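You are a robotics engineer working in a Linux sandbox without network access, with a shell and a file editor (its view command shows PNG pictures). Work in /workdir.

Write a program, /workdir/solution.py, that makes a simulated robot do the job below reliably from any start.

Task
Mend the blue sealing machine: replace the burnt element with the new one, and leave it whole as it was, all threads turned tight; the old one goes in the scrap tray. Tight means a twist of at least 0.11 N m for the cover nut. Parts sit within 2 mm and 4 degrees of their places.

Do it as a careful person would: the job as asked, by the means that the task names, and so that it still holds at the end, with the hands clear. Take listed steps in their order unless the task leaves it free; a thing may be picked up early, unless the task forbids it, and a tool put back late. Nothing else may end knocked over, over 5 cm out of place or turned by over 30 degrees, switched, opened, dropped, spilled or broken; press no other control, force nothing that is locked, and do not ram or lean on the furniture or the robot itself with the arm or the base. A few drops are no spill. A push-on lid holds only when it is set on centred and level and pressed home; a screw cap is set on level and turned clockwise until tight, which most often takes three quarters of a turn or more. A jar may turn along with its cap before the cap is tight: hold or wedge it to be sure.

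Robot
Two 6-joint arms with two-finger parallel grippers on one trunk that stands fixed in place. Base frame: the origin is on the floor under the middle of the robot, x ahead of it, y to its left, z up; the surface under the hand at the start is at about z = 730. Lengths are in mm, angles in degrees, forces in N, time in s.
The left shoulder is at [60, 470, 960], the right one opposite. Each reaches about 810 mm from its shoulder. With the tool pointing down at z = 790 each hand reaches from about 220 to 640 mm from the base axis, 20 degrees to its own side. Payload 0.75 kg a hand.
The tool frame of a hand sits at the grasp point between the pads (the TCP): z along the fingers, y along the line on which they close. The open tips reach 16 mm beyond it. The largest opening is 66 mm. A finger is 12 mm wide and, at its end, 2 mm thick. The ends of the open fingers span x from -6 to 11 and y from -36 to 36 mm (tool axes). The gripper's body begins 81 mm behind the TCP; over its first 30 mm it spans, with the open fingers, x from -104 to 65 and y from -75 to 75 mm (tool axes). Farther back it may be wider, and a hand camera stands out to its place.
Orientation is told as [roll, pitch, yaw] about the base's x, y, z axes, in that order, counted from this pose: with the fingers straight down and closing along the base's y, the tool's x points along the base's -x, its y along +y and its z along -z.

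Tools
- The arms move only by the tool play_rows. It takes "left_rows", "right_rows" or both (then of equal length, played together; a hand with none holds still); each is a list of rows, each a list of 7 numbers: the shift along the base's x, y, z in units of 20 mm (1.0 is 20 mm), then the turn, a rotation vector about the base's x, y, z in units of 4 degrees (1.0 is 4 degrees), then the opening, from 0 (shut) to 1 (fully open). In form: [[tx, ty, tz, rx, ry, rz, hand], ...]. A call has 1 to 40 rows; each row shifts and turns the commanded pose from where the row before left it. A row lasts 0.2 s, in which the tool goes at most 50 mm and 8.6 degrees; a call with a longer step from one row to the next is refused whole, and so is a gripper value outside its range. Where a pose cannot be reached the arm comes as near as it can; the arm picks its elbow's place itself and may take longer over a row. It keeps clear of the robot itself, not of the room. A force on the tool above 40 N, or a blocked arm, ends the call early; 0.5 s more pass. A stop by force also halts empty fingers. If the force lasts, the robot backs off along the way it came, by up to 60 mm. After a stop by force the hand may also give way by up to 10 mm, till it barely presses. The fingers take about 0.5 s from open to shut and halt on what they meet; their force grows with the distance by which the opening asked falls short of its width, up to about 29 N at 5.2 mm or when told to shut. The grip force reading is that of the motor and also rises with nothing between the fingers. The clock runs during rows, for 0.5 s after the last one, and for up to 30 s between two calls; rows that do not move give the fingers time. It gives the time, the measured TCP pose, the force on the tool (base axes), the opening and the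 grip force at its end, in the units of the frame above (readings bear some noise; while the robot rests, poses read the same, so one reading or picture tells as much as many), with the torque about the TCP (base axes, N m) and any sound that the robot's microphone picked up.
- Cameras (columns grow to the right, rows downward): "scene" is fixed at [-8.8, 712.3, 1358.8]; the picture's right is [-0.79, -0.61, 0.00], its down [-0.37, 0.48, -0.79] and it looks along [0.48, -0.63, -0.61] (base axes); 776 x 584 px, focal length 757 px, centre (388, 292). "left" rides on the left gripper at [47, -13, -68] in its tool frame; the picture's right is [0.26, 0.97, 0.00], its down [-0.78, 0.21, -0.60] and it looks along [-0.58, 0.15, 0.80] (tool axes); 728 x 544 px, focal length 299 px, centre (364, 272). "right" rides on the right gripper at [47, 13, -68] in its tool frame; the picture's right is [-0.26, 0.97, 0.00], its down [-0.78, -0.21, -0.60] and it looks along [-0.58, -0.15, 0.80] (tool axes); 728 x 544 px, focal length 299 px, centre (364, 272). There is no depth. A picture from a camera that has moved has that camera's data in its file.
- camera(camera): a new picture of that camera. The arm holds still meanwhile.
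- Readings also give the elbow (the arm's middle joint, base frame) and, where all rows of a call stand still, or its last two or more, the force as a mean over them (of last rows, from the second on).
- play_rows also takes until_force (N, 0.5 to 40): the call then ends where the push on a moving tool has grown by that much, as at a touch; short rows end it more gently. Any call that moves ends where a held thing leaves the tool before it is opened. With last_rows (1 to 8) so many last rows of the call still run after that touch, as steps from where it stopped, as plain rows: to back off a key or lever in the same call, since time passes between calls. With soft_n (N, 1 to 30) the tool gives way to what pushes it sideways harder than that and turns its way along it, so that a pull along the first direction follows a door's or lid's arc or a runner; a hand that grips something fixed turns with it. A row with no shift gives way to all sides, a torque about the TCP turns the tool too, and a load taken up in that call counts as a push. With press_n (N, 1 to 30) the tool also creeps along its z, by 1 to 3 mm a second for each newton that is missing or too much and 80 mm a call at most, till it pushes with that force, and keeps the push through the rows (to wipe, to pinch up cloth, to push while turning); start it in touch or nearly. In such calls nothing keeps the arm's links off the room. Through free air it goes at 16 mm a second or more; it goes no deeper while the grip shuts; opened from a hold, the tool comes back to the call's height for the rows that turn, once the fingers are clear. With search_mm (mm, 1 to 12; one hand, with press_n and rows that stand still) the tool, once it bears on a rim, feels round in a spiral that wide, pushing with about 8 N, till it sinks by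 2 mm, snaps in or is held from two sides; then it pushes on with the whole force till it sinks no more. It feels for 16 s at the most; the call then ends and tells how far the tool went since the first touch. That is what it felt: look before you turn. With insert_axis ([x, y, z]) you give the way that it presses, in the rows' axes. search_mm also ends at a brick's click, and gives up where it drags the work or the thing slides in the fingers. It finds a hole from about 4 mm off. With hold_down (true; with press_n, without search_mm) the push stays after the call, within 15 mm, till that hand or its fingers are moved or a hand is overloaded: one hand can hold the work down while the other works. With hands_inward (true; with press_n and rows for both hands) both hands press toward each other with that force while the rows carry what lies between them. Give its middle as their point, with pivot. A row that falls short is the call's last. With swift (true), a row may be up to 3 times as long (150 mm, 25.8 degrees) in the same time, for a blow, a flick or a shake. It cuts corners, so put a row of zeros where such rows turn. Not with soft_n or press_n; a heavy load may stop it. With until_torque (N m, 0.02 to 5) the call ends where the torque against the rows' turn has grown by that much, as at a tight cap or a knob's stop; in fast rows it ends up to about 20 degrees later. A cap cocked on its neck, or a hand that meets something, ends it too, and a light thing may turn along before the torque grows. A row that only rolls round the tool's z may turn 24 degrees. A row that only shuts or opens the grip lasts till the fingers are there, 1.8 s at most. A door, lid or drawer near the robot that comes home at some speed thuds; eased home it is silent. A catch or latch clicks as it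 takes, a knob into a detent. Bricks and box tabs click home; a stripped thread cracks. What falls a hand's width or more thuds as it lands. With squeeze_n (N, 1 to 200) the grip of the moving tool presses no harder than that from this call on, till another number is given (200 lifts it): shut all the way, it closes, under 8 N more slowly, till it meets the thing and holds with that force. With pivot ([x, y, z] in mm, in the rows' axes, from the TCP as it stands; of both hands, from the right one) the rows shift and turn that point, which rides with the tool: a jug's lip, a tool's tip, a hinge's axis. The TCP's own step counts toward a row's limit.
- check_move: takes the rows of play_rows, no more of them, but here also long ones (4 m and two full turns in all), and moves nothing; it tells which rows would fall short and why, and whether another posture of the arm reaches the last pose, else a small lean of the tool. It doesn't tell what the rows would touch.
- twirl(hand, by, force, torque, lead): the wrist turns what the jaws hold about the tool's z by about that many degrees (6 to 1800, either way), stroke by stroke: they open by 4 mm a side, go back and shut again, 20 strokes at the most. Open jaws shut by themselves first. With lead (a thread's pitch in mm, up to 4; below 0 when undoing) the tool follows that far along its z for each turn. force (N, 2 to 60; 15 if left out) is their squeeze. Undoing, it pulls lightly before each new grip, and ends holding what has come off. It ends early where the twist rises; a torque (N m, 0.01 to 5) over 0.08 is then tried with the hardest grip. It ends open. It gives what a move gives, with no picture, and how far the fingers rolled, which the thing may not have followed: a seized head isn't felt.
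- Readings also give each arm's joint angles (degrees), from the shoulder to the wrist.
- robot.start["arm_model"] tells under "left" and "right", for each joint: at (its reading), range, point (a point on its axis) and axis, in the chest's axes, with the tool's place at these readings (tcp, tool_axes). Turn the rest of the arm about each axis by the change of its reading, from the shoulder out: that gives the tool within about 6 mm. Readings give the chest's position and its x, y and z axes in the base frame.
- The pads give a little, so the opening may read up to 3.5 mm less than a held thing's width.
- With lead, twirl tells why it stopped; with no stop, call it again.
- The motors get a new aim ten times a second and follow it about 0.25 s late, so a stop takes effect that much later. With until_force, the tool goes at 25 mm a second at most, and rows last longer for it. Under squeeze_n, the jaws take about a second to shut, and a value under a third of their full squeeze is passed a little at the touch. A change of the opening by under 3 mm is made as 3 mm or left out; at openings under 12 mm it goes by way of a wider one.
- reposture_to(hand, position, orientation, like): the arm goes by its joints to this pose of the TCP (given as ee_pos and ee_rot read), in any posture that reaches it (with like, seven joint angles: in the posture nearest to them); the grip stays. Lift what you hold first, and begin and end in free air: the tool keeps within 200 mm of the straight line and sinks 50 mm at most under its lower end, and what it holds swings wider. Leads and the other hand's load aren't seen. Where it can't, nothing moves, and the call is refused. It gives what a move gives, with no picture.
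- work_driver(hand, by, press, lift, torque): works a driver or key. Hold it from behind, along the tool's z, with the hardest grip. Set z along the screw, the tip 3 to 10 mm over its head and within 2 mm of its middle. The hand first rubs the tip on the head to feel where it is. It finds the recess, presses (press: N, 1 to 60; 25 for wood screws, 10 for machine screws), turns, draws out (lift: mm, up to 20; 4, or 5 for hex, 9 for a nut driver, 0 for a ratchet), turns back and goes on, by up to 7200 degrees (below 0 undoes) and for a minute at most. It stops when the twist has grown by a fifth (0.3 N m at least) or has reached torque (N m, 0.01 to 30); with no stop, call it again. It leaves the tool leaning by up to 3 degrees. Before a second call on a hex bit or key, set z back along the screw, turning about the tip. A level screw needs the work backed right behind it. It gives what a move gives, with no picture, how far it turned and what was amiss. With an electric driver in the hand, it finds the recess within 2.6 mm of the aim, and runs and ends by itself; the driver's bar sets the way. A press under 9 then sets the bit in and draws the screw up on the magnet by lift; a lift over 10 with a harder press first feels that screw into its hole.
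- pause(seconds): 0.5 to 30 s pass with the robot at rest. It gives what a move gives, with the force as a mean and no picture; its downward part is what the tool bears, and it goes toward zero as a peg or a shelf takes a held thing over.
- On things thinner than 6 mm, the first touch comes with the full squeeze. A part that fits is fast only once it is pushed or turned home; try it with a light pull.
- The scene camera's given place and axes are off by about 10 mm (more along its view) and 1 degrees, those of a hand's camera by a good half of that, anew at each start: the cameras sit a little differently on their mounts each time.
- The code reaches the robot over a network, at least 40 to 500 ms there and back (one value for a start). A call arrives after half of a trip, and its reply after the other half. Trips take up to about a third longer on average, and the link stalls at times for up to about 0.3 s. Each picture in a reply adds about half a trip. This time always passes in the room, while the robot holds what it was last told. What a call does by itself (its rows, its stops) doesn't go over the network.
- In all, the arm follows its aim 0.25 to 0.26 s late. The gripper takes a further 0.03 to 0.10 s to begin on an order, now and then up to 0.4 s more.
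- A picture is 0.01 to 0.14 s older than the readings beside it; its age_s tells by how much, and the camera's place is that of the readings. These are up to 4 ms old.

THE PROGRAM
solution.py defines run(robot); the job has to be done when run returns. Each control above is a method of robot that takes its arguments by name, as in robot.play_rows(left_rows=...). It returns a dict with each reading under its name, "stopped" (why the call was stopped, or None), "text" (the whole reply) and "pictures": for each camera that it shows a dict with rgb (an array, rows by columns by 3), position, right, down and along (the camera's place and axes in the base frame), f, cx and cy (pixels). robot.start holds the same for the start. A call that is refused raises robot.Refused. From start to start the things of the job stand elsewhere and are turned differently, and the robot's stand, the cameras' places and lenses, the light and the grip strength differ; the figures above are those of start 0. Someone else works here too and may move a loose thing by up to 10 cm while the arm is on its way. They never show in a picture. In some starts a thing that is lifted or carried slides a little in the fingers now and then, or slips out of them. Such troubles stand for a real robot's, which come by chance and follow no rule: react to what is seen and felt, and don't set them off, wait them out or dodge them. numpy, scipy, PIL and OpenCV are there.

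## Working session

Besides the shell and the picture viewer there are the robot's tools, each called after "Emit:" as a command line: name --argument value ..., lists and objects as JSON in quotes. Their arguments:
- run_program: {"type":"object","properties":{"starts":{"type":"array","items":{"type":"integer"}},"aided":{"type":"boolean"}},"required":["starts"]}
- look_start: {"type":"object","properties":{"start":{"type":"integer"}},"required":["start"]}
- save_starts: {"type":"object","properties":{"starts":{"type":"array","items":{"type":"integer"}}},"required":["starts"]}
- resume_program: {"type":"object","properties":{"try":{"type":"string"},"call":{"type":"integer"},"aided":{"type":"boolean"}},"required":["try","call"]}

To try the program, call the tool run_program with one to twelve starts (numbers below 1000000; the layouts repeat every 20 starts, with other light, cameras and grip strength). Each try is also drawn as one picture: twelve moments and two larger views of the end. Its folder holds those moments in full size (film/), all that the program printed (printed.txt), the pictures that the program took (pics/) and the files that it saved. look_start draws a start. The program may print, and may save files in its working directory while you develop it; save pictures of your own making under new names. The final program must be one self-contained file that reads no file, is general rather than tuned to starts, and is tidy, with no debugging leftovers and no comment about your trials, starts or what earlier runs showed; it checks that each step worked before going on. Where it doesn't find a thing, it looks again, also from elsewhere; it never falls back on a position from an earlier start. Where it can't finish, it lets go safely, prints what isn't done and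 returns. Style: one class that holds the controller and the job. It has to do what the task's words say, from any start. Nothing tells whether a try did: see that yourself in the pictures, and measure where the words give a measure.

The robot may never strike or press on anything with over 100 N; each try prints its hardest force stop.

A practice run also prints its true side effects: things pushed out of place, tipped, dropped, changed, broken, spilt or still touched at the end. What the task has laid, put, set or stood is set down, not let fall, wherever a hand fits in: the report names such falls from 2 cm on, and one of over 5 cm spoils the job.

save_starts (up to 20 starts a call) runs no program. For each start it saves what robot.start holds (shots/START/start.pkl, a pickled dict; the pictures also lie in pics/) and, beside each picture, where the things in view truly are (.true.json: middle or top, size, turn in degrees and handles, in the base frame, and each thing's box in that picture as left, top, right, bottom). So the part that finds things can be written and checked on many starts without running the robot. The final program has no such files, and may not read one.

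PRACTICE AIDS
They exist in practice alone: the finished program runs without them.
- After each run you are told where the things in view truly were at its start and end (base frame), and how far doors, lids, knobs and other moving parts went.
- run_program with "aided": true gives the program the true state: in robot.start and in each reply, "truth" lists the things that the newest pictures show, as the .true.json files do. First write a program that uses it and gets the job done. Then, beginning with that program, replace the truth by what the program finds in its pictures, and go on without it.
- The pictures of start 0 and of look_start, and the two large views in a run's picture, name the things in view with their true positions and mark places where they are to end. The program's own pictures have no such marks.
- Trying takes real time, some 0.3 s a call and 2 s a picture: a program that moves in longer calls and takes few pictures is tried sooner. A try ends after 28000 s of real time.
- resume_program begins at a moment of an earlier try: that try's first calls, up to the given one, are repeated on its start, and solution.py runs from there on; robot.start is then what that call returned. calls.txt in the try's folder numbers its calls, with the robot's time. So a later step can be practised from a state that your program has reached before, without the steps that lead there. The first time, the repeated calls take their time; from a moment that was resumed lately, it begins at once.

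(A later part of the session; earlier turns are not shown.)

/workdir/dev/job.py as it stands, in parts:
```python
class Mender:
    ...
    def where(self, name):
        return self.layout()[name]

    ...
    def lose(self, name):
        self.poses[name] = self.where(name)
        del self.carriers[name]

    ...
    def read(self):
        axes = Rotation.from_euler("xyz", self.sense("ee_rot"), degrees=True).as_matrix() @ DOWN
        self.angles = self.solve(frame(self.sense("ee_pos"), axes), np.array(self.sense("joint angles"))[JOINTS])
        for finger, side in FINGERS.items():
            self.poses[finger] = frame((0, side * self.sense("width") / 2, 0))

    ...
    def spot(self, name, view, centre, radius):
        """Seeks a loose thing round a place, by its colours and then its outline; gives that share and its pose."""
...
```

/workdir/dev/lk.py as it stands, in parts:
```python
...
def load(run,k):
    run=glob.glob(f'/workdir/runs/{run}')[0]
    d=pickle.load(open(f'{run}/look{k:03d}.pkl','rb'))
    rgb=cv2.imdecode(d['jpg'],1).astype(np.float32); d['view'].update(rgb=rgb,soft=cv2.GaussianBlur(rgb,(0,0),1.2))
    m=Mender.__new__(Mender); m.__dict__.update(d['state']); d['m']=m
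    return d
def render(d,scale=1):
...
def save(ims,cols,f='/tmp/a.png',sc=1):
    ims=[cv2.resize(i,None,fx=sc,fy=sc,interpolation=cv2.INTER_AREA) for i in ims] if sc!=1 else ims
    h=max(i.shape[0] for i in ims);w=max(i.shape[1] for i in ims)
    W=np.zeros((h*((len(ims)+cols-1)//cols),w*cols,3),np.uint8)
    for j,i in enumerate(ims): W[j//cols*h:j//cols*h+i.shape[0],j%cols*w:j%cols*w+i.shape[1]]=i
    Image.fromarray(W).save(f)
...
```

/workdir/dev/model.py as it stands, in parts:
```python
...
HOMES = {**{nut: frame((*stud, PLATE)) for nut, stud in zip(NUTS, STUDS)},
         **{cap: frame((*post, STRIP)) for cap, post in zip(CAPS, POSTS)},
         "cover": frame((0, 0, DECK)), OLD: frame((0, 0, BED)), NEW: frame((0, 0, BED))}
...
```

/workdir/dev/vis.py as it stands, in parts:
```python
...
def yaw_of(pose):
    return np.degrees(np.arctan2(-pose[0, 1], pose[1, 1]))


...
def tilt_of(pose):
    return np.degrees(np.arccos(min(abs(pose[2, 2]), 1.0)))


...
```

```bash
cd /workdir; cat > /tmp/t2.py <<'EOF'
exec(open('/workdir/dev/lk.py').read().split("if __name__")[0])
import glob,os,json,time
ims=[]
def test(run,k,name,radius=260,show=True):
    d=load(run,k); m=d['m']; m.absent=set()
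    was=m.where(name) if name in m.carriers else np.eye(4)
    if name in HOMES and name in m.carriers: m.lose(name)
    t0=time.time(); s,p=m.spot(name,d['view'],m.where('tool')[:3,3],radius)
    print(run,k,name,f'{s:.2f}',p is not None and f"{p[:3,3]} yaw {yaw_of(p):.1f} tilt {tilt_of(p):.1f}",'was',was[:3,3],f'{time.time()-t0:.1f}s')
    d['spot']=(name,(s,p)); 
    if show: ims.append(render(d))
if __name__=='__main__':
    for k in (102,103,105,113,138): test('030_start8',k,'cover')
    for k in (100,101,111,110): test('031_start30',k,'cover')
    save(ims,3,sc=.7)
EOF
python3 /tmp/t2.py; grep -E "^(look|spot) 10[0-6]" runs/030_start8/log.txt | cut -c1-150
```

```text
030_start8 102 cover 0.89 [-5.63 -7.67 70.21] yaw 0.3 tilt 6.6 was [-5.3  -2.17  0.  ] 3.9s
030_start8 103 cover 0.92 [-5.42 -7.74 70.33] yaw 0.2 tilt 6.5 was [-5.3  -2.17  0.  ] 3.9s
030_start8 105 cover 0.92 [-5.27 -7.71 70.23] yaw 0.2 tilt 6.6 was [-5.3  -2.17  0.  ] 3.9s
030_start8 113 cover 0.42 [ -27.54 -254.49  110.37] yaw -1.1 tilt 12.7 was [-5.3  -2.17  0.  ] 3.7s
030_start8 138 cover 0.99 [-4.45 -5.69 67.35] yaw -0.8 tilt 6.8 was [-5.3  -2.17  0.  ] 3.2s
031_start30 100 cover 0.30 [-146.79 -395.16    0.  ] yaw 0.5 tilt 0.0 was [-100.76 -387.3     0.  ] 3.4s
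031_start30 101 cover 0.30 [-148.21 -406.67   -6.09] yaw -1.1 tilt 21.4 was [-100.76 -387.3     0.  ] 3.5s
031_start30 111 cover 0.99 [-197.13 -394.27    0.  ] yaw 0.7 tilt 0.0 was [-57.67  37.71   0.  ] 3.4s
031_start30 110 cover 0.37 [-147.38 -393.23    5.22] yaw 0.5 tilt 0.0 was [-57.67  37.71   0.  ] 3.5s
look 100 [431] board:0.00[-0.18 -0.03  0.64] sealer:0.00[0. 0. 0.] cover:0.67[-0.11  0.1  -0.01 -0.04] len=296
look 101 [439] board:0.00[-0.19 -0.08  0.  ] sealer:0.43[-0.23  0.23 -0.05] len=423
look 102 [441] board:0.00[ 0.21  0.14 -0.13] sealer:0.40[-0.04 -0.09  0.1 ] len=451
spot 103 [443] sealer 0.88 (array([-2.78, -8.84,  0.  ]), np.float64(-1.27877166416651))
spot 104 [445] sealer 0.89 (array([-2.78,  0.16,  0.  ]), np.float64(-1.27877166416651))
look 105 [445] board:0.00[ 0.18  0.11 -0.05] sealer:0.40[ 1.62 -0.86  2.01] len=379
spot 106 [447] sealer 0.78 (array([-22.94,  -3.6 ,   0.  ]), np.float64(-11.27877166416651))
```

View /tmp/a.png

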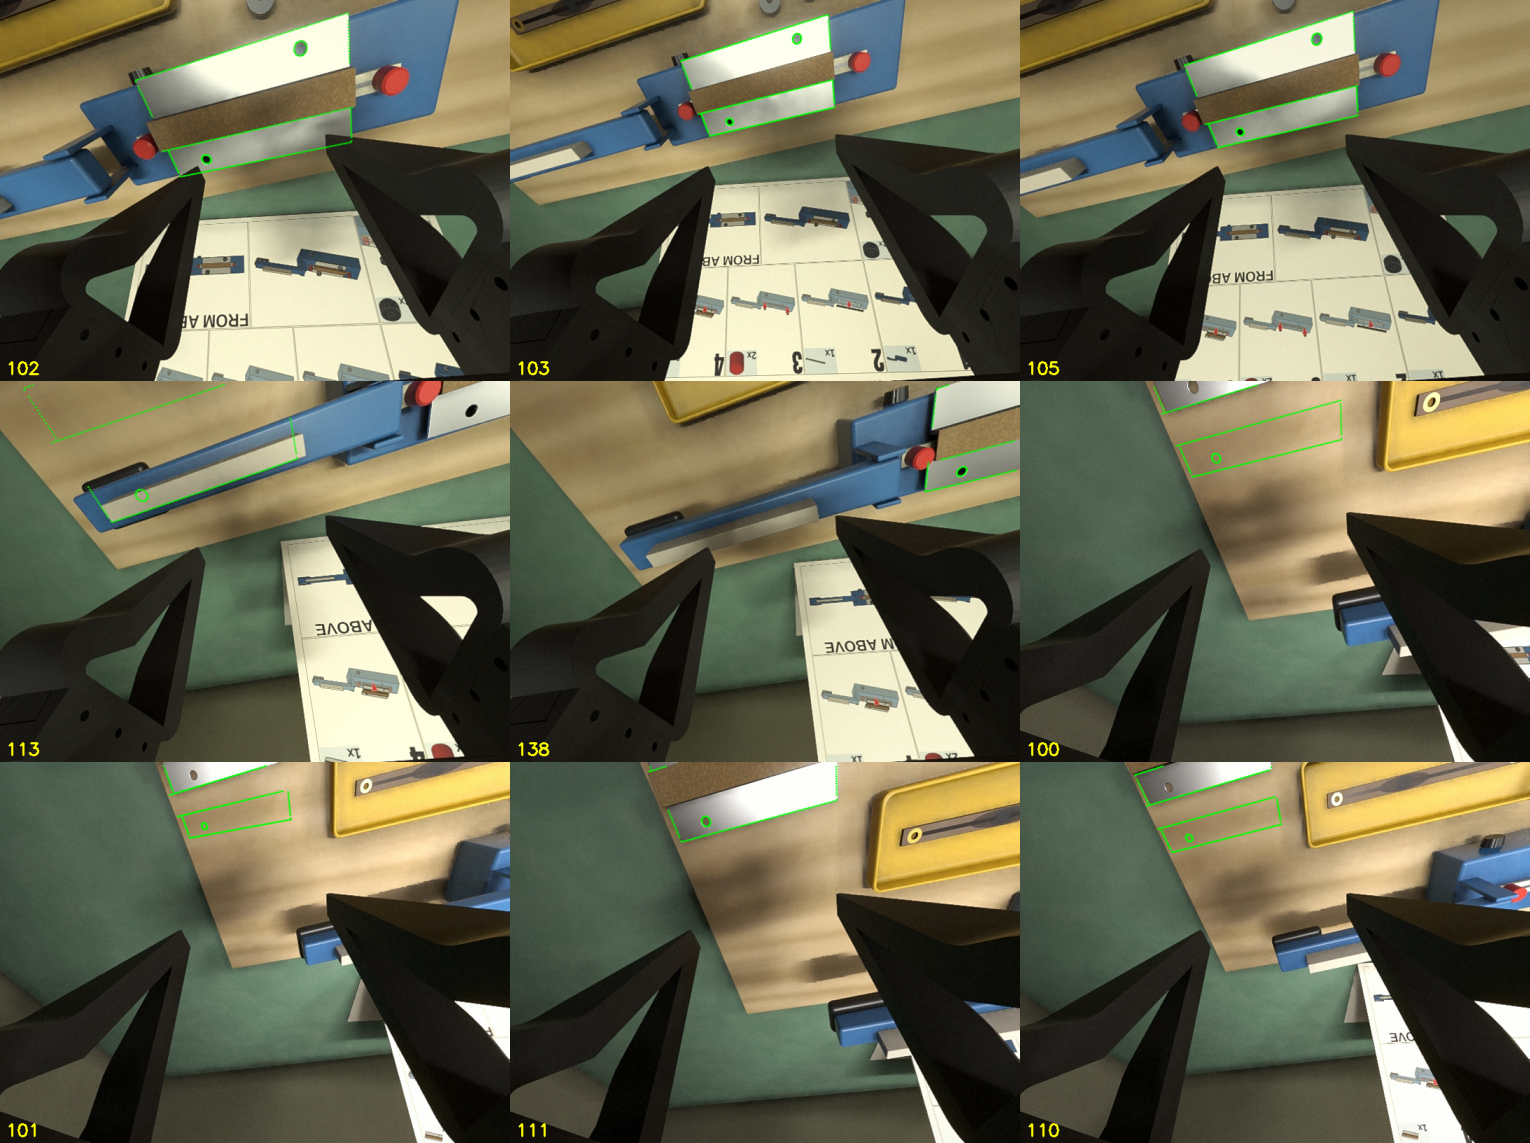

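```bash
cd /workdir; ls; ls dev; wc -l dev/*.py
```

```text
__pycache__
dev
pics
runs
shots
solution.py
start0
ba.py
ba1.py
base0.py
build.sh
crop.py
debug.py
fingerfit.py
job.py
kin.py
lk.py
m0.py
m1.py
m2.py
m3.py
m4.py
model.py
mont.py
old
tools.py
vis.py
zoom.py
   15 dev/ba.py
   39 dev/ba1.py
   21 dev/base0.py
    9 dev/crop.py
  150 dev/debug.py
   63 dev/fingerfit.py
  834 dev/job.py
   23 dev/kin.py
   37 dev/lk.py
    4 dev/m0.py
   18 dev/m1.py
    3 dev/m2.py
   27 dev/m3.py
   47 dev/m4.py
  132 dev/model.py
    9 dev/mont.py
   65 dev/tools.py
  326 dev/vis.py
   27 dev/zoom.py
 1849 total
```

```bash
cd /workdir; cat dev/vis.py
```

```text
import cv2
import numpy as np
from scipy.spatial import ConvexHull
from scipy.spatial.transform import Rotation


def turn(vector):
    """Rotation matrix of a rotation vector in degrees."""
    return Rotation.from_rotvec(vector, degrees=True).as_matrix()


def turn_vector(matrix):
    return Rotation.from_matrix(matrix).as_rotvec(degrees=True)


def frame(position=(0, 0, 0), axes=None):
    pose = np.eye(4)
    pose[:3, 3] = position
    if axes is not None:
        pose[:3, :3] = axes
    return pose


def nudge(step):
    """Pose of a six-vector: a shift in mm and a rotation vector in degrees."""
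    return frame(step[:3], turn(step[3:]))


def gap(start, end):
    """The shift and the turn that lead from one pose to another."""
    return np.r_[end[:3, 3] - start[:3, 3], turn_vector(end[:3, :3] @ start[:3, :3].T)]


def between(start, end, share):
    step = gap(start, end) * share
    return frame(start[:3, 3] + step[:3], turn(step[3:]) @ start[:3, :3])


def flat(position, yaw=0.0):
    return frame(position, turn((0, 0, yaw)))


def yaw_of(pose):
    return np.degrees(np.arctan2(-pose[0, 1], pose[1, 1]))


def raised(pose, height):
    return frame((0, 0, height)) @ pose


def backed(tool, distance):
    return tool @ frame((0, 0, -distance))


def tilt_of(pose):
    return np.degrees(np.arccos(min(abs(pose[2, 2]), 1.0)))


def inverse(pose):
    return frame(-pose[:3, :3].T @ pose[:3, 3], pose[:3, :3].T)


def apply(pose, points):
    return np.asarray(points, float) @ pose[:3, :3].T + pose[:3, 3]


def unit(vectors):
    return vectors / np.maximum(np.linalg.norm(vectors, axis=-1, keepdims=True), 1e-12)


def solid(corners, colour=None, keep=None, hides=True, under=(), spacing=1.5):
    """A convex shape: its faces, and points along its edges that may show as its outline.

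    The outline is an edge of the colour, where keep(x, y, z) holds and no part named in under covers it.
    """
    corners = np.asarray(corners, float)
    hull = ConvexHull(corners)
    samples = []
    for face, neighbours in enumerate(hull.neighbors):
        for k, other in enumerate(neighbours):
            first, second = hull.equations[face, :3], hull.equations[other, :3]
            if other < face or first @ second > 1 - 1e-7:
                continue
            a, b = corners[np.delete(hull.simplices[face], k)]
            length = np.linalg.norm(b - a)
            count = int(np.ceil(length / spacing))
            for t in (np.arange(count) + 0.5) / count:
                samples.append([*(a + t * (b - a)), *((b - a) / length), *first, *second, length / count / spacing])
    samples = np.array(samples)
    samples = samples[samples[:, 12] > 0.05]
    if keep is not None:
        samples = samples[keep(*samples[:, :3].T)]
    return {"planes": np.unique(hull.equations.round(6), axis=0), "samples": samples, "corners": corners,
            "colour": colour, "hides": hides, "under": under}


def box(low, high, radius=0.0):
    low, high = np.array(low, float) + radius, np.array(high, float) - radius
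    arc = np.radians(np.linspace(0, 90, 5))
    octant = np.array([[np.cos(a) * np.cos(b), np.sin(a) * np.cos(b), np.sin(b)] for a in arc for b in arc])
    signs = np.array([[x, y, z] for x in (-1, 1) for y in (-1, 1) for z in (-1, 1)])
    points = [np.where(sign < 0, low, high) + radius * octant * sign for sign in signs]
    return np.unique(np.vstack(points).round(6), axis=0)


def lathe(profile, at=(0, 0), sides=40):
    angles = np.arange(sides) * 2 * np.pi / sides
    return [[at[0] + r * np.cos(a), at[1] + r * np.sin(a), z] for r, z in profile for a in angles]


def project(view, points):
    return points[..., :2] / np.maximum(points[..., 2:], 1e-3) * view["f"] + view["centre"]


def rays(view, pixels):
    flat = (np.asarray(pixels, float) - view["centre"]) / view["f"]
    return np.concatenate([flat, np.ones_like(flat[..., :1])], axis=-1)


def hidden(shape, pose, points):
    """Which of the points (camera frame) lie behind or within the shape."""
    back = inverse(pose)
    eye, normals, offsets = back[:3, 3], shape["planes"][:, :3], shape["planes"][:, 3]
    rate = (apply(back, points) - eye) @ normals.T
    rate[np.abs(rate) < 1e-9] = 1e-9
    cross = -(normals @ eye + offsets) / rate
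    enter = np.where(rate < 0, cross, 0).max(axis=1)
    leave = np.where(rate > 0, cross, 1).min(axis=1)
    return np.maximum(enter, 0) < np.minimum(leave, 1)


def outline(view, shape, pose, scene):
    """The visible outline of a shape: body points, pixels, outward normals and weights."""
    s = shape["samples"]
    sight = inverse(pose)[:3, 3] - s[:, :3]
    s = s[((s[:, 6:9] * sight).sum(1) > 0) != ((s[:, 9:12] * sight).sum(1) > 0)]
    points = apply(pose, s[:, :3])
    pixels = project(view, points)
    inside = (points[:, 2] > 10) & (pixels > 5).all(1) & (pixels < view["size"] - 6).all(1)
    s, points, pixels = s[inside], points[inside], pixels[inside]
    along = project(view, points + 0.1 * s[:, 3:6] @ pose[:3, :3].T) - pixels
    normals = unit(along[:, ::-1] * [1, -1])
    plane = np.cross(points, s[:, 3:6] @ pose[:3, :3].T)
    plane *= np.sign((plane * ((s[:, 6:9] + s[:, 9:12]) @ pose[:3, :3].T)).sum(1))[:, None]
    normals *= np.sign((normals * plane[:, :2]).sum(1))[:, None]
    weights = s[:, 12] * np.minimum(np.linalg.norm(along, axis=1) * 4, 1)
    seen = np.ones(len(s), bool)
    for side in (-3, 3):
        probes = rays(view, pixels + side * normals) * (points[:, 2:] * 0.975 - 1)
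        for other, other_pose in scene:
            if other is not shape and other["hides"] and seen.any():
                seen[seen] = ~hidden(other, other_pose, probes[seen])
    return s[seen, :3], pixels[seen], normals[seen], weights[seen]


def shade(rgb, colour):
    """How much pixels look like a colour; a step of 1 is a clear edge."""
    if colour.startswith("not "):
        return 1 - shade(rgb, colour[4:])
    r, g, b = np.moveaxis(rgb, -1, 0)
    total = r + g + b + 25
    if colour == "dark":
        return -np.log(np.maximum(r, b) + 15) / 0.55
    if colour == "wood":
        return np.minimum(shade(rgb, "brown") * 2, 1) * shade(rgb, "not yellow") * shade(rgb, "not red")
    return np.clip({"blue": (b - r) / total / 0.17,
                    "red": ((r - g) / total - 0.12) / 0.16,
                    "yellow": ((g - b) / total - 0.11) / 0.07,
                    "brown": ((r - b) / total - 0.03) / 0.1,
                    "grey": (0.11 - np.maximum(np.abs(r - b), 2 * g - r - b) / total) / 0.07}[colour], 0, 1)


def contrast(inner, outer, colour):
    """How clear an edge of the colour there is between two sets of pixels."""
    if colour == "any":
        return np.linalg.norm(np.log((inner + 15) / (outer + 15)), axis=-1) / 0.55
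    return shade(inner, colour) - shade(outer, colour)


def pixels_at(image, pixels):
    return cv2.remap(image, pixels.clip(-9, 9999).astype(np.float32), None, cv2.INTER_LINEAR,
                     borderMode=cv2.BORDER_REPLICATE)


def find_edges(view, pixels, normals, colour, reach):
    """Distance along each normal to the edge of the colour, and how clear that edge is."""
    steps = np.arange(-2 * reach - 8, 2 * reach + 9) / 2
    across = normals[:, None, ::-1] * [1, -1]
    grid = pixels[:, None] + steps[None, :, None] * normals[:, None]
    profile = sum(pixels_at(view["rgb"], grid + side * across) for side in (-1, 0, 1)) / 3
    middle = np.arange(8, len(steps) - 8)
    drop = sum(contrast(profile[:, middle - k], profile[:, middle + k], colour) for k in range(1, 6)) / 5
    best = np.argmax(drop * np.exp(-0.5 * (steps[middle] / (1.2 * reach)) ** 2), axis=1)
    rows = np.arange(len(pixels))[:, None]
    clear = drop[rows[:, 0], best]
    at = middle[best]
    for _ in range(2):
        window = profile[rows, at[:, None] + np.arange(-4, 5)]
        change = np.diff(window, axis=1)
        rate = np.maximum((change * (window[:, -1:] - window[:, :1])).sum(2), 0) ** 2 + 1e-9
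        offsets = steps[at] + (rate * np.arange(-3.5, 4)).sum(1) / rate.sum(1) / 2
        at = np.clip(np.rint((offsets - steps[0]) * 2).astype(int), 4, len(steps) - 5)
    return offsets, np.clip((clear - 0.2) / 0.4, 0, 1)


def best_step(view, shapes, scene, pivot, doubt):
    """The step of a frame, on a grid as wide as the doubt, that lays the shapes in it best on edges."""
    pitches = np.maximum(np.array(doubt) / 4, 1.0)
    counts = (2.5 * np.array(doubt) / pitches).astype(int)
    cells = np.prod(2 * counts + 1)
    chosen = np.random.default_rng(0).choice(cells, min(cells, 6000), replace=False)
    steps = (np.stack(np.unravel_index(chosen, 2 * counts + 1), axis=1) - counts) * pitches
    turns, score = turn(steps[:, 3:]), np.full(len(steps), 1e-3)
    for shape, pose in shapes:
        points, _, normals, weights = (values[::3] for values in outline(view, shape, pose, scene))
        if len(points):
            moved = apply(inverse(pivot) @ pose, points) @ turns.transpose(0, 2, 1) + steps[:, None, :3]
            pixels = project(view, apply(pivot, moved))
            inner, outer = (pixels_at(view["soft"], pixels + side * normals) for side in (-3, 3))
            score += np.clip(contrast(inner, outer, shape["colour"]), 0, 1) @ weights
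    return steps[np.argmax(score * np.exp(-0.01 * ((steps / np.maximum(doubt, 0.1)) ** 2).sum(1)))]


def fit(view, bodies, poses, start, covariance, reaches):
    """Lays the outlines of bodies on the edges of a picture.

    poses(x) gives each body's pose in the camera frame; x holds six-vectors, expected at zero with this covariance.
    Returns x, its new covariance, and for each shift in x the length of outline that tells of it: expected and found.
    """
    x, known = start, np.linalg.inv(covariance)
    for reach in reaches:
        placed = poses(x)
        moved = [poses(x + step) for step in 1e-3 * np.eye(len(x))]
        scene = [(shape, pose) for body, pose in zip(bodies, placed) for shape in body]
        edges = []
        for index, body in enumerate(bodies):
            for shape in (shape for shape in body if shape["colour"]):
                points, pixels, normals, lengths = outline(view, shape, placed[index], scene)
                if len(points):
                    gaps, clear = find_edges(view, pixels, normals, shape["colour"], reach)
                    shifts = np.array([project(view, apply(other[index], points)) - pixels for other in moved])
                    slopes = (shifts * normals).sum(2).T / 1e-3
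                    edges.append((gaps, slopes, lengths, lengths * clear))
        if not edges:
            return start, covariance, *np.zeros((2, len(x) // 6, 3))
        gaps, slopes, lengths, weights = map(np.concatenate, zip(*edges))
        step, scale = np.zeros(len(x)), max(0.7, reach / 4)
        for _ in range(8):
            trust = weights / (1 + ((gaps - slopes @ step) / scale) ** 2) ** 1.5 / scale
            information = known + slopes.T @ (slopes * trust[:, None])
            step = np.linalg.solve(information, slopes.T @ (trust * gaps) - known @ x)
        x = x + step
    found = weights * (np.abs(gaps - slopes @ step) < 1.3)
    tells = unit(slopes.reshape(len(gaps), -1, 6)[..., :3].round(4)) ** 2
    return x, np.linalg.inv(information), np.tensordot(lengths, tells, 1), np.tensordot(found, tells, 1)


def share_found(expected, found):
    """How much of an outline was found; little if nothing of it shows where the body ends."""
    return min(found.sum() / max(expected.sum(), 12), 0.2 + (found[1] + 2) / (expected[1] + 2))


def guessed(guess):
    """Pose of a guess: a position, two tilts and a yaw."""
    return frame(guess[:3], Rotation.from_euler("xyz", guess[3:], degrees=True).as_matrix())


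def scatter(middle, extents, count):
    """Guesses strewn evenly round a middle."""
    return middle + np.random.default_rng(0).uniform(-1, 1, (count, 6)) * extents


def mark_scorer(view, camera, marks, screens=()):
    """A function that tells, for guesses of a thing's pose, how well the picture shows its marks.

    A mark is a colour and points in the thing's frame. Points behind a screen or off the picture count a little.
    """
    coarse = np.stack(np.meshgrid(*(np.arange(2, size, 4) for size in view["size"])), axis=-1)
    blind = np.zeros(coarse.shape[:2], np.uint8)
    for shape, pose in screens:
        blind |= hidden(shape, pose, 1000 * rays(view, coarse.reshape(-1, 2))).reshape(blind.shape)
    blind = cv2.resize(blind, view["size"].tolist(), interpolation=cv2.INTER_NEAREST)
    planes = [np.pad(np.where(blind, 0.4, shade(view["soft"], colour)), 1, constant_values=0.4) for colour, _ in marks]
    back = inverse(camera)

    def score(guesses):
        if len(guesses) > 10000:
            return np.concatenate([score(part) for part in np.array_split(guesses, 20)])
        axes = back[:3, :3] @ Rotation.from_euler("xyz", guesses[:, 3:], degrees=True).as_matrix()
        scores = np.ones(len(guesses))
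        for plane, (_, points) in zip(planes, marks):
            pixels = project(view, np.array(points) @ axes.transpose(0, 2, 1) + apply(back, guesses[:, None, :3]))
            pixels = np.rint(pixels.clip(-1, view["size"])).astype(int) + 1
            scores *= 0.05 + 0.95 * plane[pixels[..., 1], pixels[..., 0]].mean(1)
        return scores ** (1 / len(marks))

    return score


def leaders(guesses, scores, count):
    """The best guesses and their scores, best first, one at most from each square of 25 mm."""
    order = np.argsort(-scores)
    first = np.sort(np.unique(guesses[order, :2] // 25, axis=0, return_index=True)[1])[:count]
    return guesses[order[first]], scores[order[first]]


def climb(score, guesses, strides, count):
    """Improves the best guesses by random steps that get shorter; gives so many leaders."""
    chance = np.random.default_rng(0)
    guesses, scores = leaders(guesses, score(guesses), 60)
    for share in 0.85 ** np.arange(16):
        trials = guesses[:, None] + share * np.array(strides) * chance.normal(size=(len(guesses), 40, 6))
        trials[:, 0] = guesses
        scores = score(trials.reshape(-1, 6)).reshape(len(guesses), -1)
        guesses, scores = trials[np.arange(len(trials)), scores.argmax(1)], scores.max(1)
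    return leaders(guesses, scores, count)


def dots(xs, ys, z):
    return [(x, y, z) for x in xs for y in ys]


def rim(x, y, z):
    """Points round a rectangle, as many on its ends as on its sides."""
    shares = np.linspace(-0.85, 0.85, 7)
    return dots((-x, x), shares * y, z) + dots(shares * x, (-y, y), z)
```

```bash
cd /workdir; cat dev/model.py
```

```text
# The sealer's frame lies on the work board under the middle of its body, y away from the hinge, z up.
# A part's frame lies in the middle of its underside, y along its length.
BOARD_Z = 740.0
DECK, PLATE, BED, STRIP = 57.0, 59.0, 63.0, 67.0
RIDGE_TOP, STUD_TOP, POST_TOP = 70.0, 71.5, 75.0
THREAD, PITCH = 6.0, 1.0
STUDS = [(-28.0, 42.0), (28.0, -42.0)]
POSTS = [(0.0, 88.0), (0.0, -88.0)]
NUTS, CAPS, ELEMENTS = ("nut 1", "nut 2"), ("cap 1", "cap 2"), ("old element", "new element")
OLD, NEW = ELEMENTS
HOMES = {**{nut: frame((*stud, PLATE)) for nut, stud in zip(NUTS, STUDS)},
         **{cap: frame((*post, STRIP)) for cap, post in zip(CAPS, POSTS)},
         "cover": frame((0, 0, DECK)), OLD: frame((0, 0, BED)), NEW: frame((0, 0, BED))}

BODY = box((-40, -135, 0), (40, 135, DECK), 4)
EYELETS = [lathe([(5.75, 3.9), (5.75, 4)], post, 24) for post in POSTS]
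TIP = 16.0
FINGER_END = np.array([(-2.15, 0.26, TIP), (7.75, 0.26, TIP), (8.15, 1.5, TIP), (-2.15, 1.5, TIP),
                       (-5.45, 0.26, -14), (10.25, 0.26, -14), (14.45, 13.75, -14), (-5.45, 13.75, -14)])
FINGER_ROOT = np.array([*FINGER_END[4:], (-20, 0.26, -60), (15, 0.26, -60), (27, 36, -45), (-11, 36, -45)])
FINGER_LINK = np.array(box((-14, 8, -70), (12, 62, -24)))
FINGERS = {"finger 0": -1, "finger 1": 1}
SHAPES = {
    "sealer": [
        solid(BODY, "blue", lambda x, y, z: (z > 8) & (abs(y) > 75)),
        solid(BODY, "blue", lambda x, y, z: (z > 8) & (abs(y) <= 75), hides=False, under=("cover",)),
        solid(box((-21, -137, DECK), (21, -115, 109))),
        solid(box((-16, -365, 86), (16, -115, 116))),
        solid(box((-8, -325, 110), (8, -180, 134))),
        solid(box((-51, -102, 18), (-40, -78, 42))),
        solid(box((-4.3, -98, BED - 1), (4.3, 98, BED)), "not blue", under=ELEMENTS),
        *(solid(lathe([(2.4, BED), (2.4, 72), (1.3, POST_TOP)], post, 20), "brown", lambda x, y, z: z > BED + 1,
                under=ELEMENTS, spacing=1) for post in POSTS),
        *(solid(lathe([(3, DECK), (3, STUD_TOP - 0.7), (2.3, STUD_TOP)], stud, 20), "not blue",
                lambda x, y, z: z > DECK + 3, under=("cover",), spacing=1) for stud in STUDS)],
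    "nut": [solid(lathe([(10.75, 4.8), (11.15, 5.3), (11.15, 16.3), (10.75, 17)]), "any"),
            solid(lathe([(3.1, 16.9), (3.1, 17)], sides=20), "dark", hides=False, spacing=1)],
    "cap": [solid(lathe([(7.65, 0), (7.97, 13.7), (7.1, 15)]), "red")],
    "cover": [
        solid(box((-38, -70, 0), (38, 70, 2)), "grey", lambda x, y, z: (abs(x) > 13) & (abs(x) < 35)),
        solid(box((-38, -70, 0), (38, 70, 2)), "grey", lambda x, y, z: abs(x) > 37, hides=False, under=("cover",)),
        solid(box((-11, -70, 2), (11, 70, RIDGE_TOP - DECK)), "brown", lambda x, y, z: (z > 12.9) & (abs(y) < 69)),
        *(solid(lathe([(3.8, 0.9), (3.8, 1.1)], stud, 24), "any", hides=False, under=("cover",), spacing=1)
          for stud in STUDS)],
    "old": [solid(box((-7, -98, 0), (7, 98, 4)), "dark", under=(OLD,)),
            *(solid(eyelet, "yellow", hides=False, under=CAPS, spacing=1) for eyelet in EYELETS)],
    "new": [solid(box((-7, -98, 0), (7, 98, 4)), "grey"),
            *(solid(eyelet, "any", hides=False, under=CAPS, spacing=1) for eyelet in EYELETS)],
    "tray": [solid([p for x in (-30, 30) for y in (-115, 115) for p in lathe([(10, 0), (10, 22)], (x, y), 16)],
                   "yellow", lambda x, y, z: z > 21, hides=False),
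             solid(box((-35, -120, 0), (35, 120, 4)))],
    **{finger: [solid(FINGER_END * (1, side, 1), "dark", lambda x, y, z: (z > -13.9) & ((x > 0) | (abs(y) < 0.3))),
                solid(FINGER_ROOT * (1, side, 1)), solid(FINGER_LINK * (1, side, 1))] for finger, side in FINGERS.items()},
}
MARKS = {
    "whole sealer": [("blue", dots((-30, -18, 18, 30), (-105, -85, 80, 95, 110, 125), DECK)),
                     ("blue", dots((-12, 12), (-135, -150, -165, -180), 100)),
                     ("not blue", dots((-20, 0, 20), (-50, -25, 0, 25, 50), 65) + dots((0,), (230, 260), 65)),
                     ("red", dots((0,), (-88, 88), 78))],
    "sealer": [("blue", dots((-34, -20, 20, 34), (-108, -90, 80, 104, 128), DECK)), ("not blue", rim(50, 145, DECK))],
    "nut": [("grey", lathe([(7, 17)], sides=12)), ("not grey", lathe([(21, 17)], sides=16))],
    "cap": [("red", lathe([(4, 15)], sides=8)), ("not red", lathe([(17, 15)], sides=16))],
    "cover": [("grey", dots((-33, -18, 18, 33), range(-64, 65, 16), 2)), ("not grey", rim(45, 77, 2)),
              ("brown", dots((-6, 6), range(-64, 65, 16), 13))],
    "old": [("not wood", dots((-3, 3), range(-75, 76, 15), 4)), ("not grey", rim(13, 105, 4)),
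            ("yellow", dots((-4, 4), (-88, 88), 4))],
    "new": [("grey", dots((-3, 3), range(-75, 76, 15), 4)), ("not grey", dots((-13, 13), range(-90, 91, 20), 4)),
            ("grey", dots((-3, 3), (-78, 78), 4)), ("not grey", dots((-3, 3), (-104, -88, 88, 104), 4))],
    "tray": [("yellow", rim(32, 117, 20)), ("not yellow", rim(50, 135, 20))],
}
WOOD = np.array([168.0, 148.0, 112.0])
TWINS = {name: other for pair in (NUTS, CAPS, ELEMENTS) for name, other in (pair, pair[::-1])}

# For each kind of part: the grasp point in its frame, its width and the opening to come with.
GRIPS = {"nut": ((2, 0, 22), 22.5, 32), "cap": ((0, 0, 19), 16, 27), "cover": ((0, 0, 21), 22, 34),
         "old": ((0, 0, 13.5), 14, 26), "new": ((0, 48, 13.5), 14, 26)}
# Heights of a part's underside: where it meets the tips of its pins, and where it comes to rest on them.
SEATS = {"nut": (STUD_TOP - 0.8, PLATE + THREAD), "cap": (POST_TOP, STRIP), "cover": (STUD_TOP, DECK), "new": (POST_TOP, BED)}
STROKE, TIGHT = 334.0, 0.12
TRAVEL_Z = 145.0
REACH = (260.0, 560.0)
LOOKOUTS = [(-90, 60), (-10, 240), (-110, -330), (-110, -130), (-110, 260), (70, 100), (70, -150)]
STEPS = [("calibrate", "arm"), ("locate", "tray"), ("locate", NEW),
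         *(("park", name) for name in (*NUTS, "cover", *CAPS)), ("scrap", OLD),
         *(("fit", name) for name in (NEW, *CAPS, "cover")), *(("tighten", nut) for nut in NUTS), ("inspect", "sealer")]

# The arm: which of the seven readings are joints, and per joint its dead band (degrees),
# the lead that bears the arm's weight (degrees) and its stiffness (N m a radian).
DOWN = np.diag([-1.0, 1.0, -1.0])
JOINTS = [0, 1, 3, 4, 5, 6]
FRICTION = np.array([0.22, 0.65, 0.35, 0.25, 0.12, 0.42])
SAG = np.array([0.0, -0.68, -0.5, 0.0, 0.0, 0.0])
STIFFNESS = np.array([43.0, 265.0, 250.0, 10.0, 37.0, 10.4])
WRIST = np.eye(6)[5]
STILL = np.zeros(6)

# How far a body may be from where it is believed to be: mm along, and degrees about, its own axes.
LEVEL = (0, 0, 1.2, 0.3, 0.3, 0)
SLID = (2.5, 2.5, 0, 0, 0, 1.0)
ROUND = ("nut", "cap")
STRIPS = ("old", "new")
LOOSE = {**dict.fromkeys(ROUND, (3, 3, 0.3, 0, 0, 0)), **dict.fromkeys(STRIPS, (3, 3, 1, 0, 0, 1.5)),
         "cover": (3, 3, 0.3, 0, 0, 1.5), "tray": (4, 4, 0.3, 0, 0, 2), "sealer": SLID}
ASKEW = {**dict.fromkeys(STRIPS, (3, 3, 2, 1.5, 0, 1.5)), "cover": (3, 3, 2, 1.5, 1.5, 1.5)}
FALLEN = {**dict.fromkeys(ROUND, (4, 4, 5, 0, 0, 0)), **dict.fromkeys(STRIPS, (4, 6, 8, 4, 0, 2)),
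          "cover": (6, 6, 8, 5, 5, 3), "tray": (6, 6, 0, 0, 0, 2), "sealer": (6, 6, 0, 0, 0, 2)}
HELD = {**dict.fromkeys(ROUND, (2, 0.3, 1, 0, 0, 0)), **dict.fromkeys((*STRIPS, "cover"), (0.5, 2, 1, 1, 0.3, 0.5))}
SLIPPED = {**dict.fromkeys(ROUND, (5, 0, 4, 0, 4, 0)), **dict.fromkeys((*STRIPS, "cover"), (0, 5, 3, 4, 0, 0))}
SEATED = {"nut": (0.3, 0.3, 2, 0, 0, 0), "cap": (0.3, 0.3, 2, 0, 0, 0), "cover": (1, 1, 1, 0.5, 0.5, 0.6),
          "new": (0.4, 0.4, 1, 1, 0, 0.2)}


def kind(name):
    return name if name in SHAPES else name.split()[0]


def upright(position, yaw=0.0):
    """Pose of the tool pointing straight down."""
    return flat(position, yaw) @ frame(axes=DOWN)


def half_size(name):
    return np.abs(SHAPES[kind(name)][0]["corners"][:, :2]).max(0)


def hand_points(opening):
    """Points over the fingers and the gripper's body, in the tool's frame."""
    finger = np.vstack([corners[:4] + share * (corners[4:] - corners[:4]) + (0, opening / 2, 0)
                        for corners in (FINGER_END, FINGER_ROOT) for share in np.linspace(0, 1, 9)])
    return np.vstack([finger, finger * (1, -1, 1), dots(np.linspace(-104, 65, 12), np.linspace(-75, 75, 11), -81)])
```

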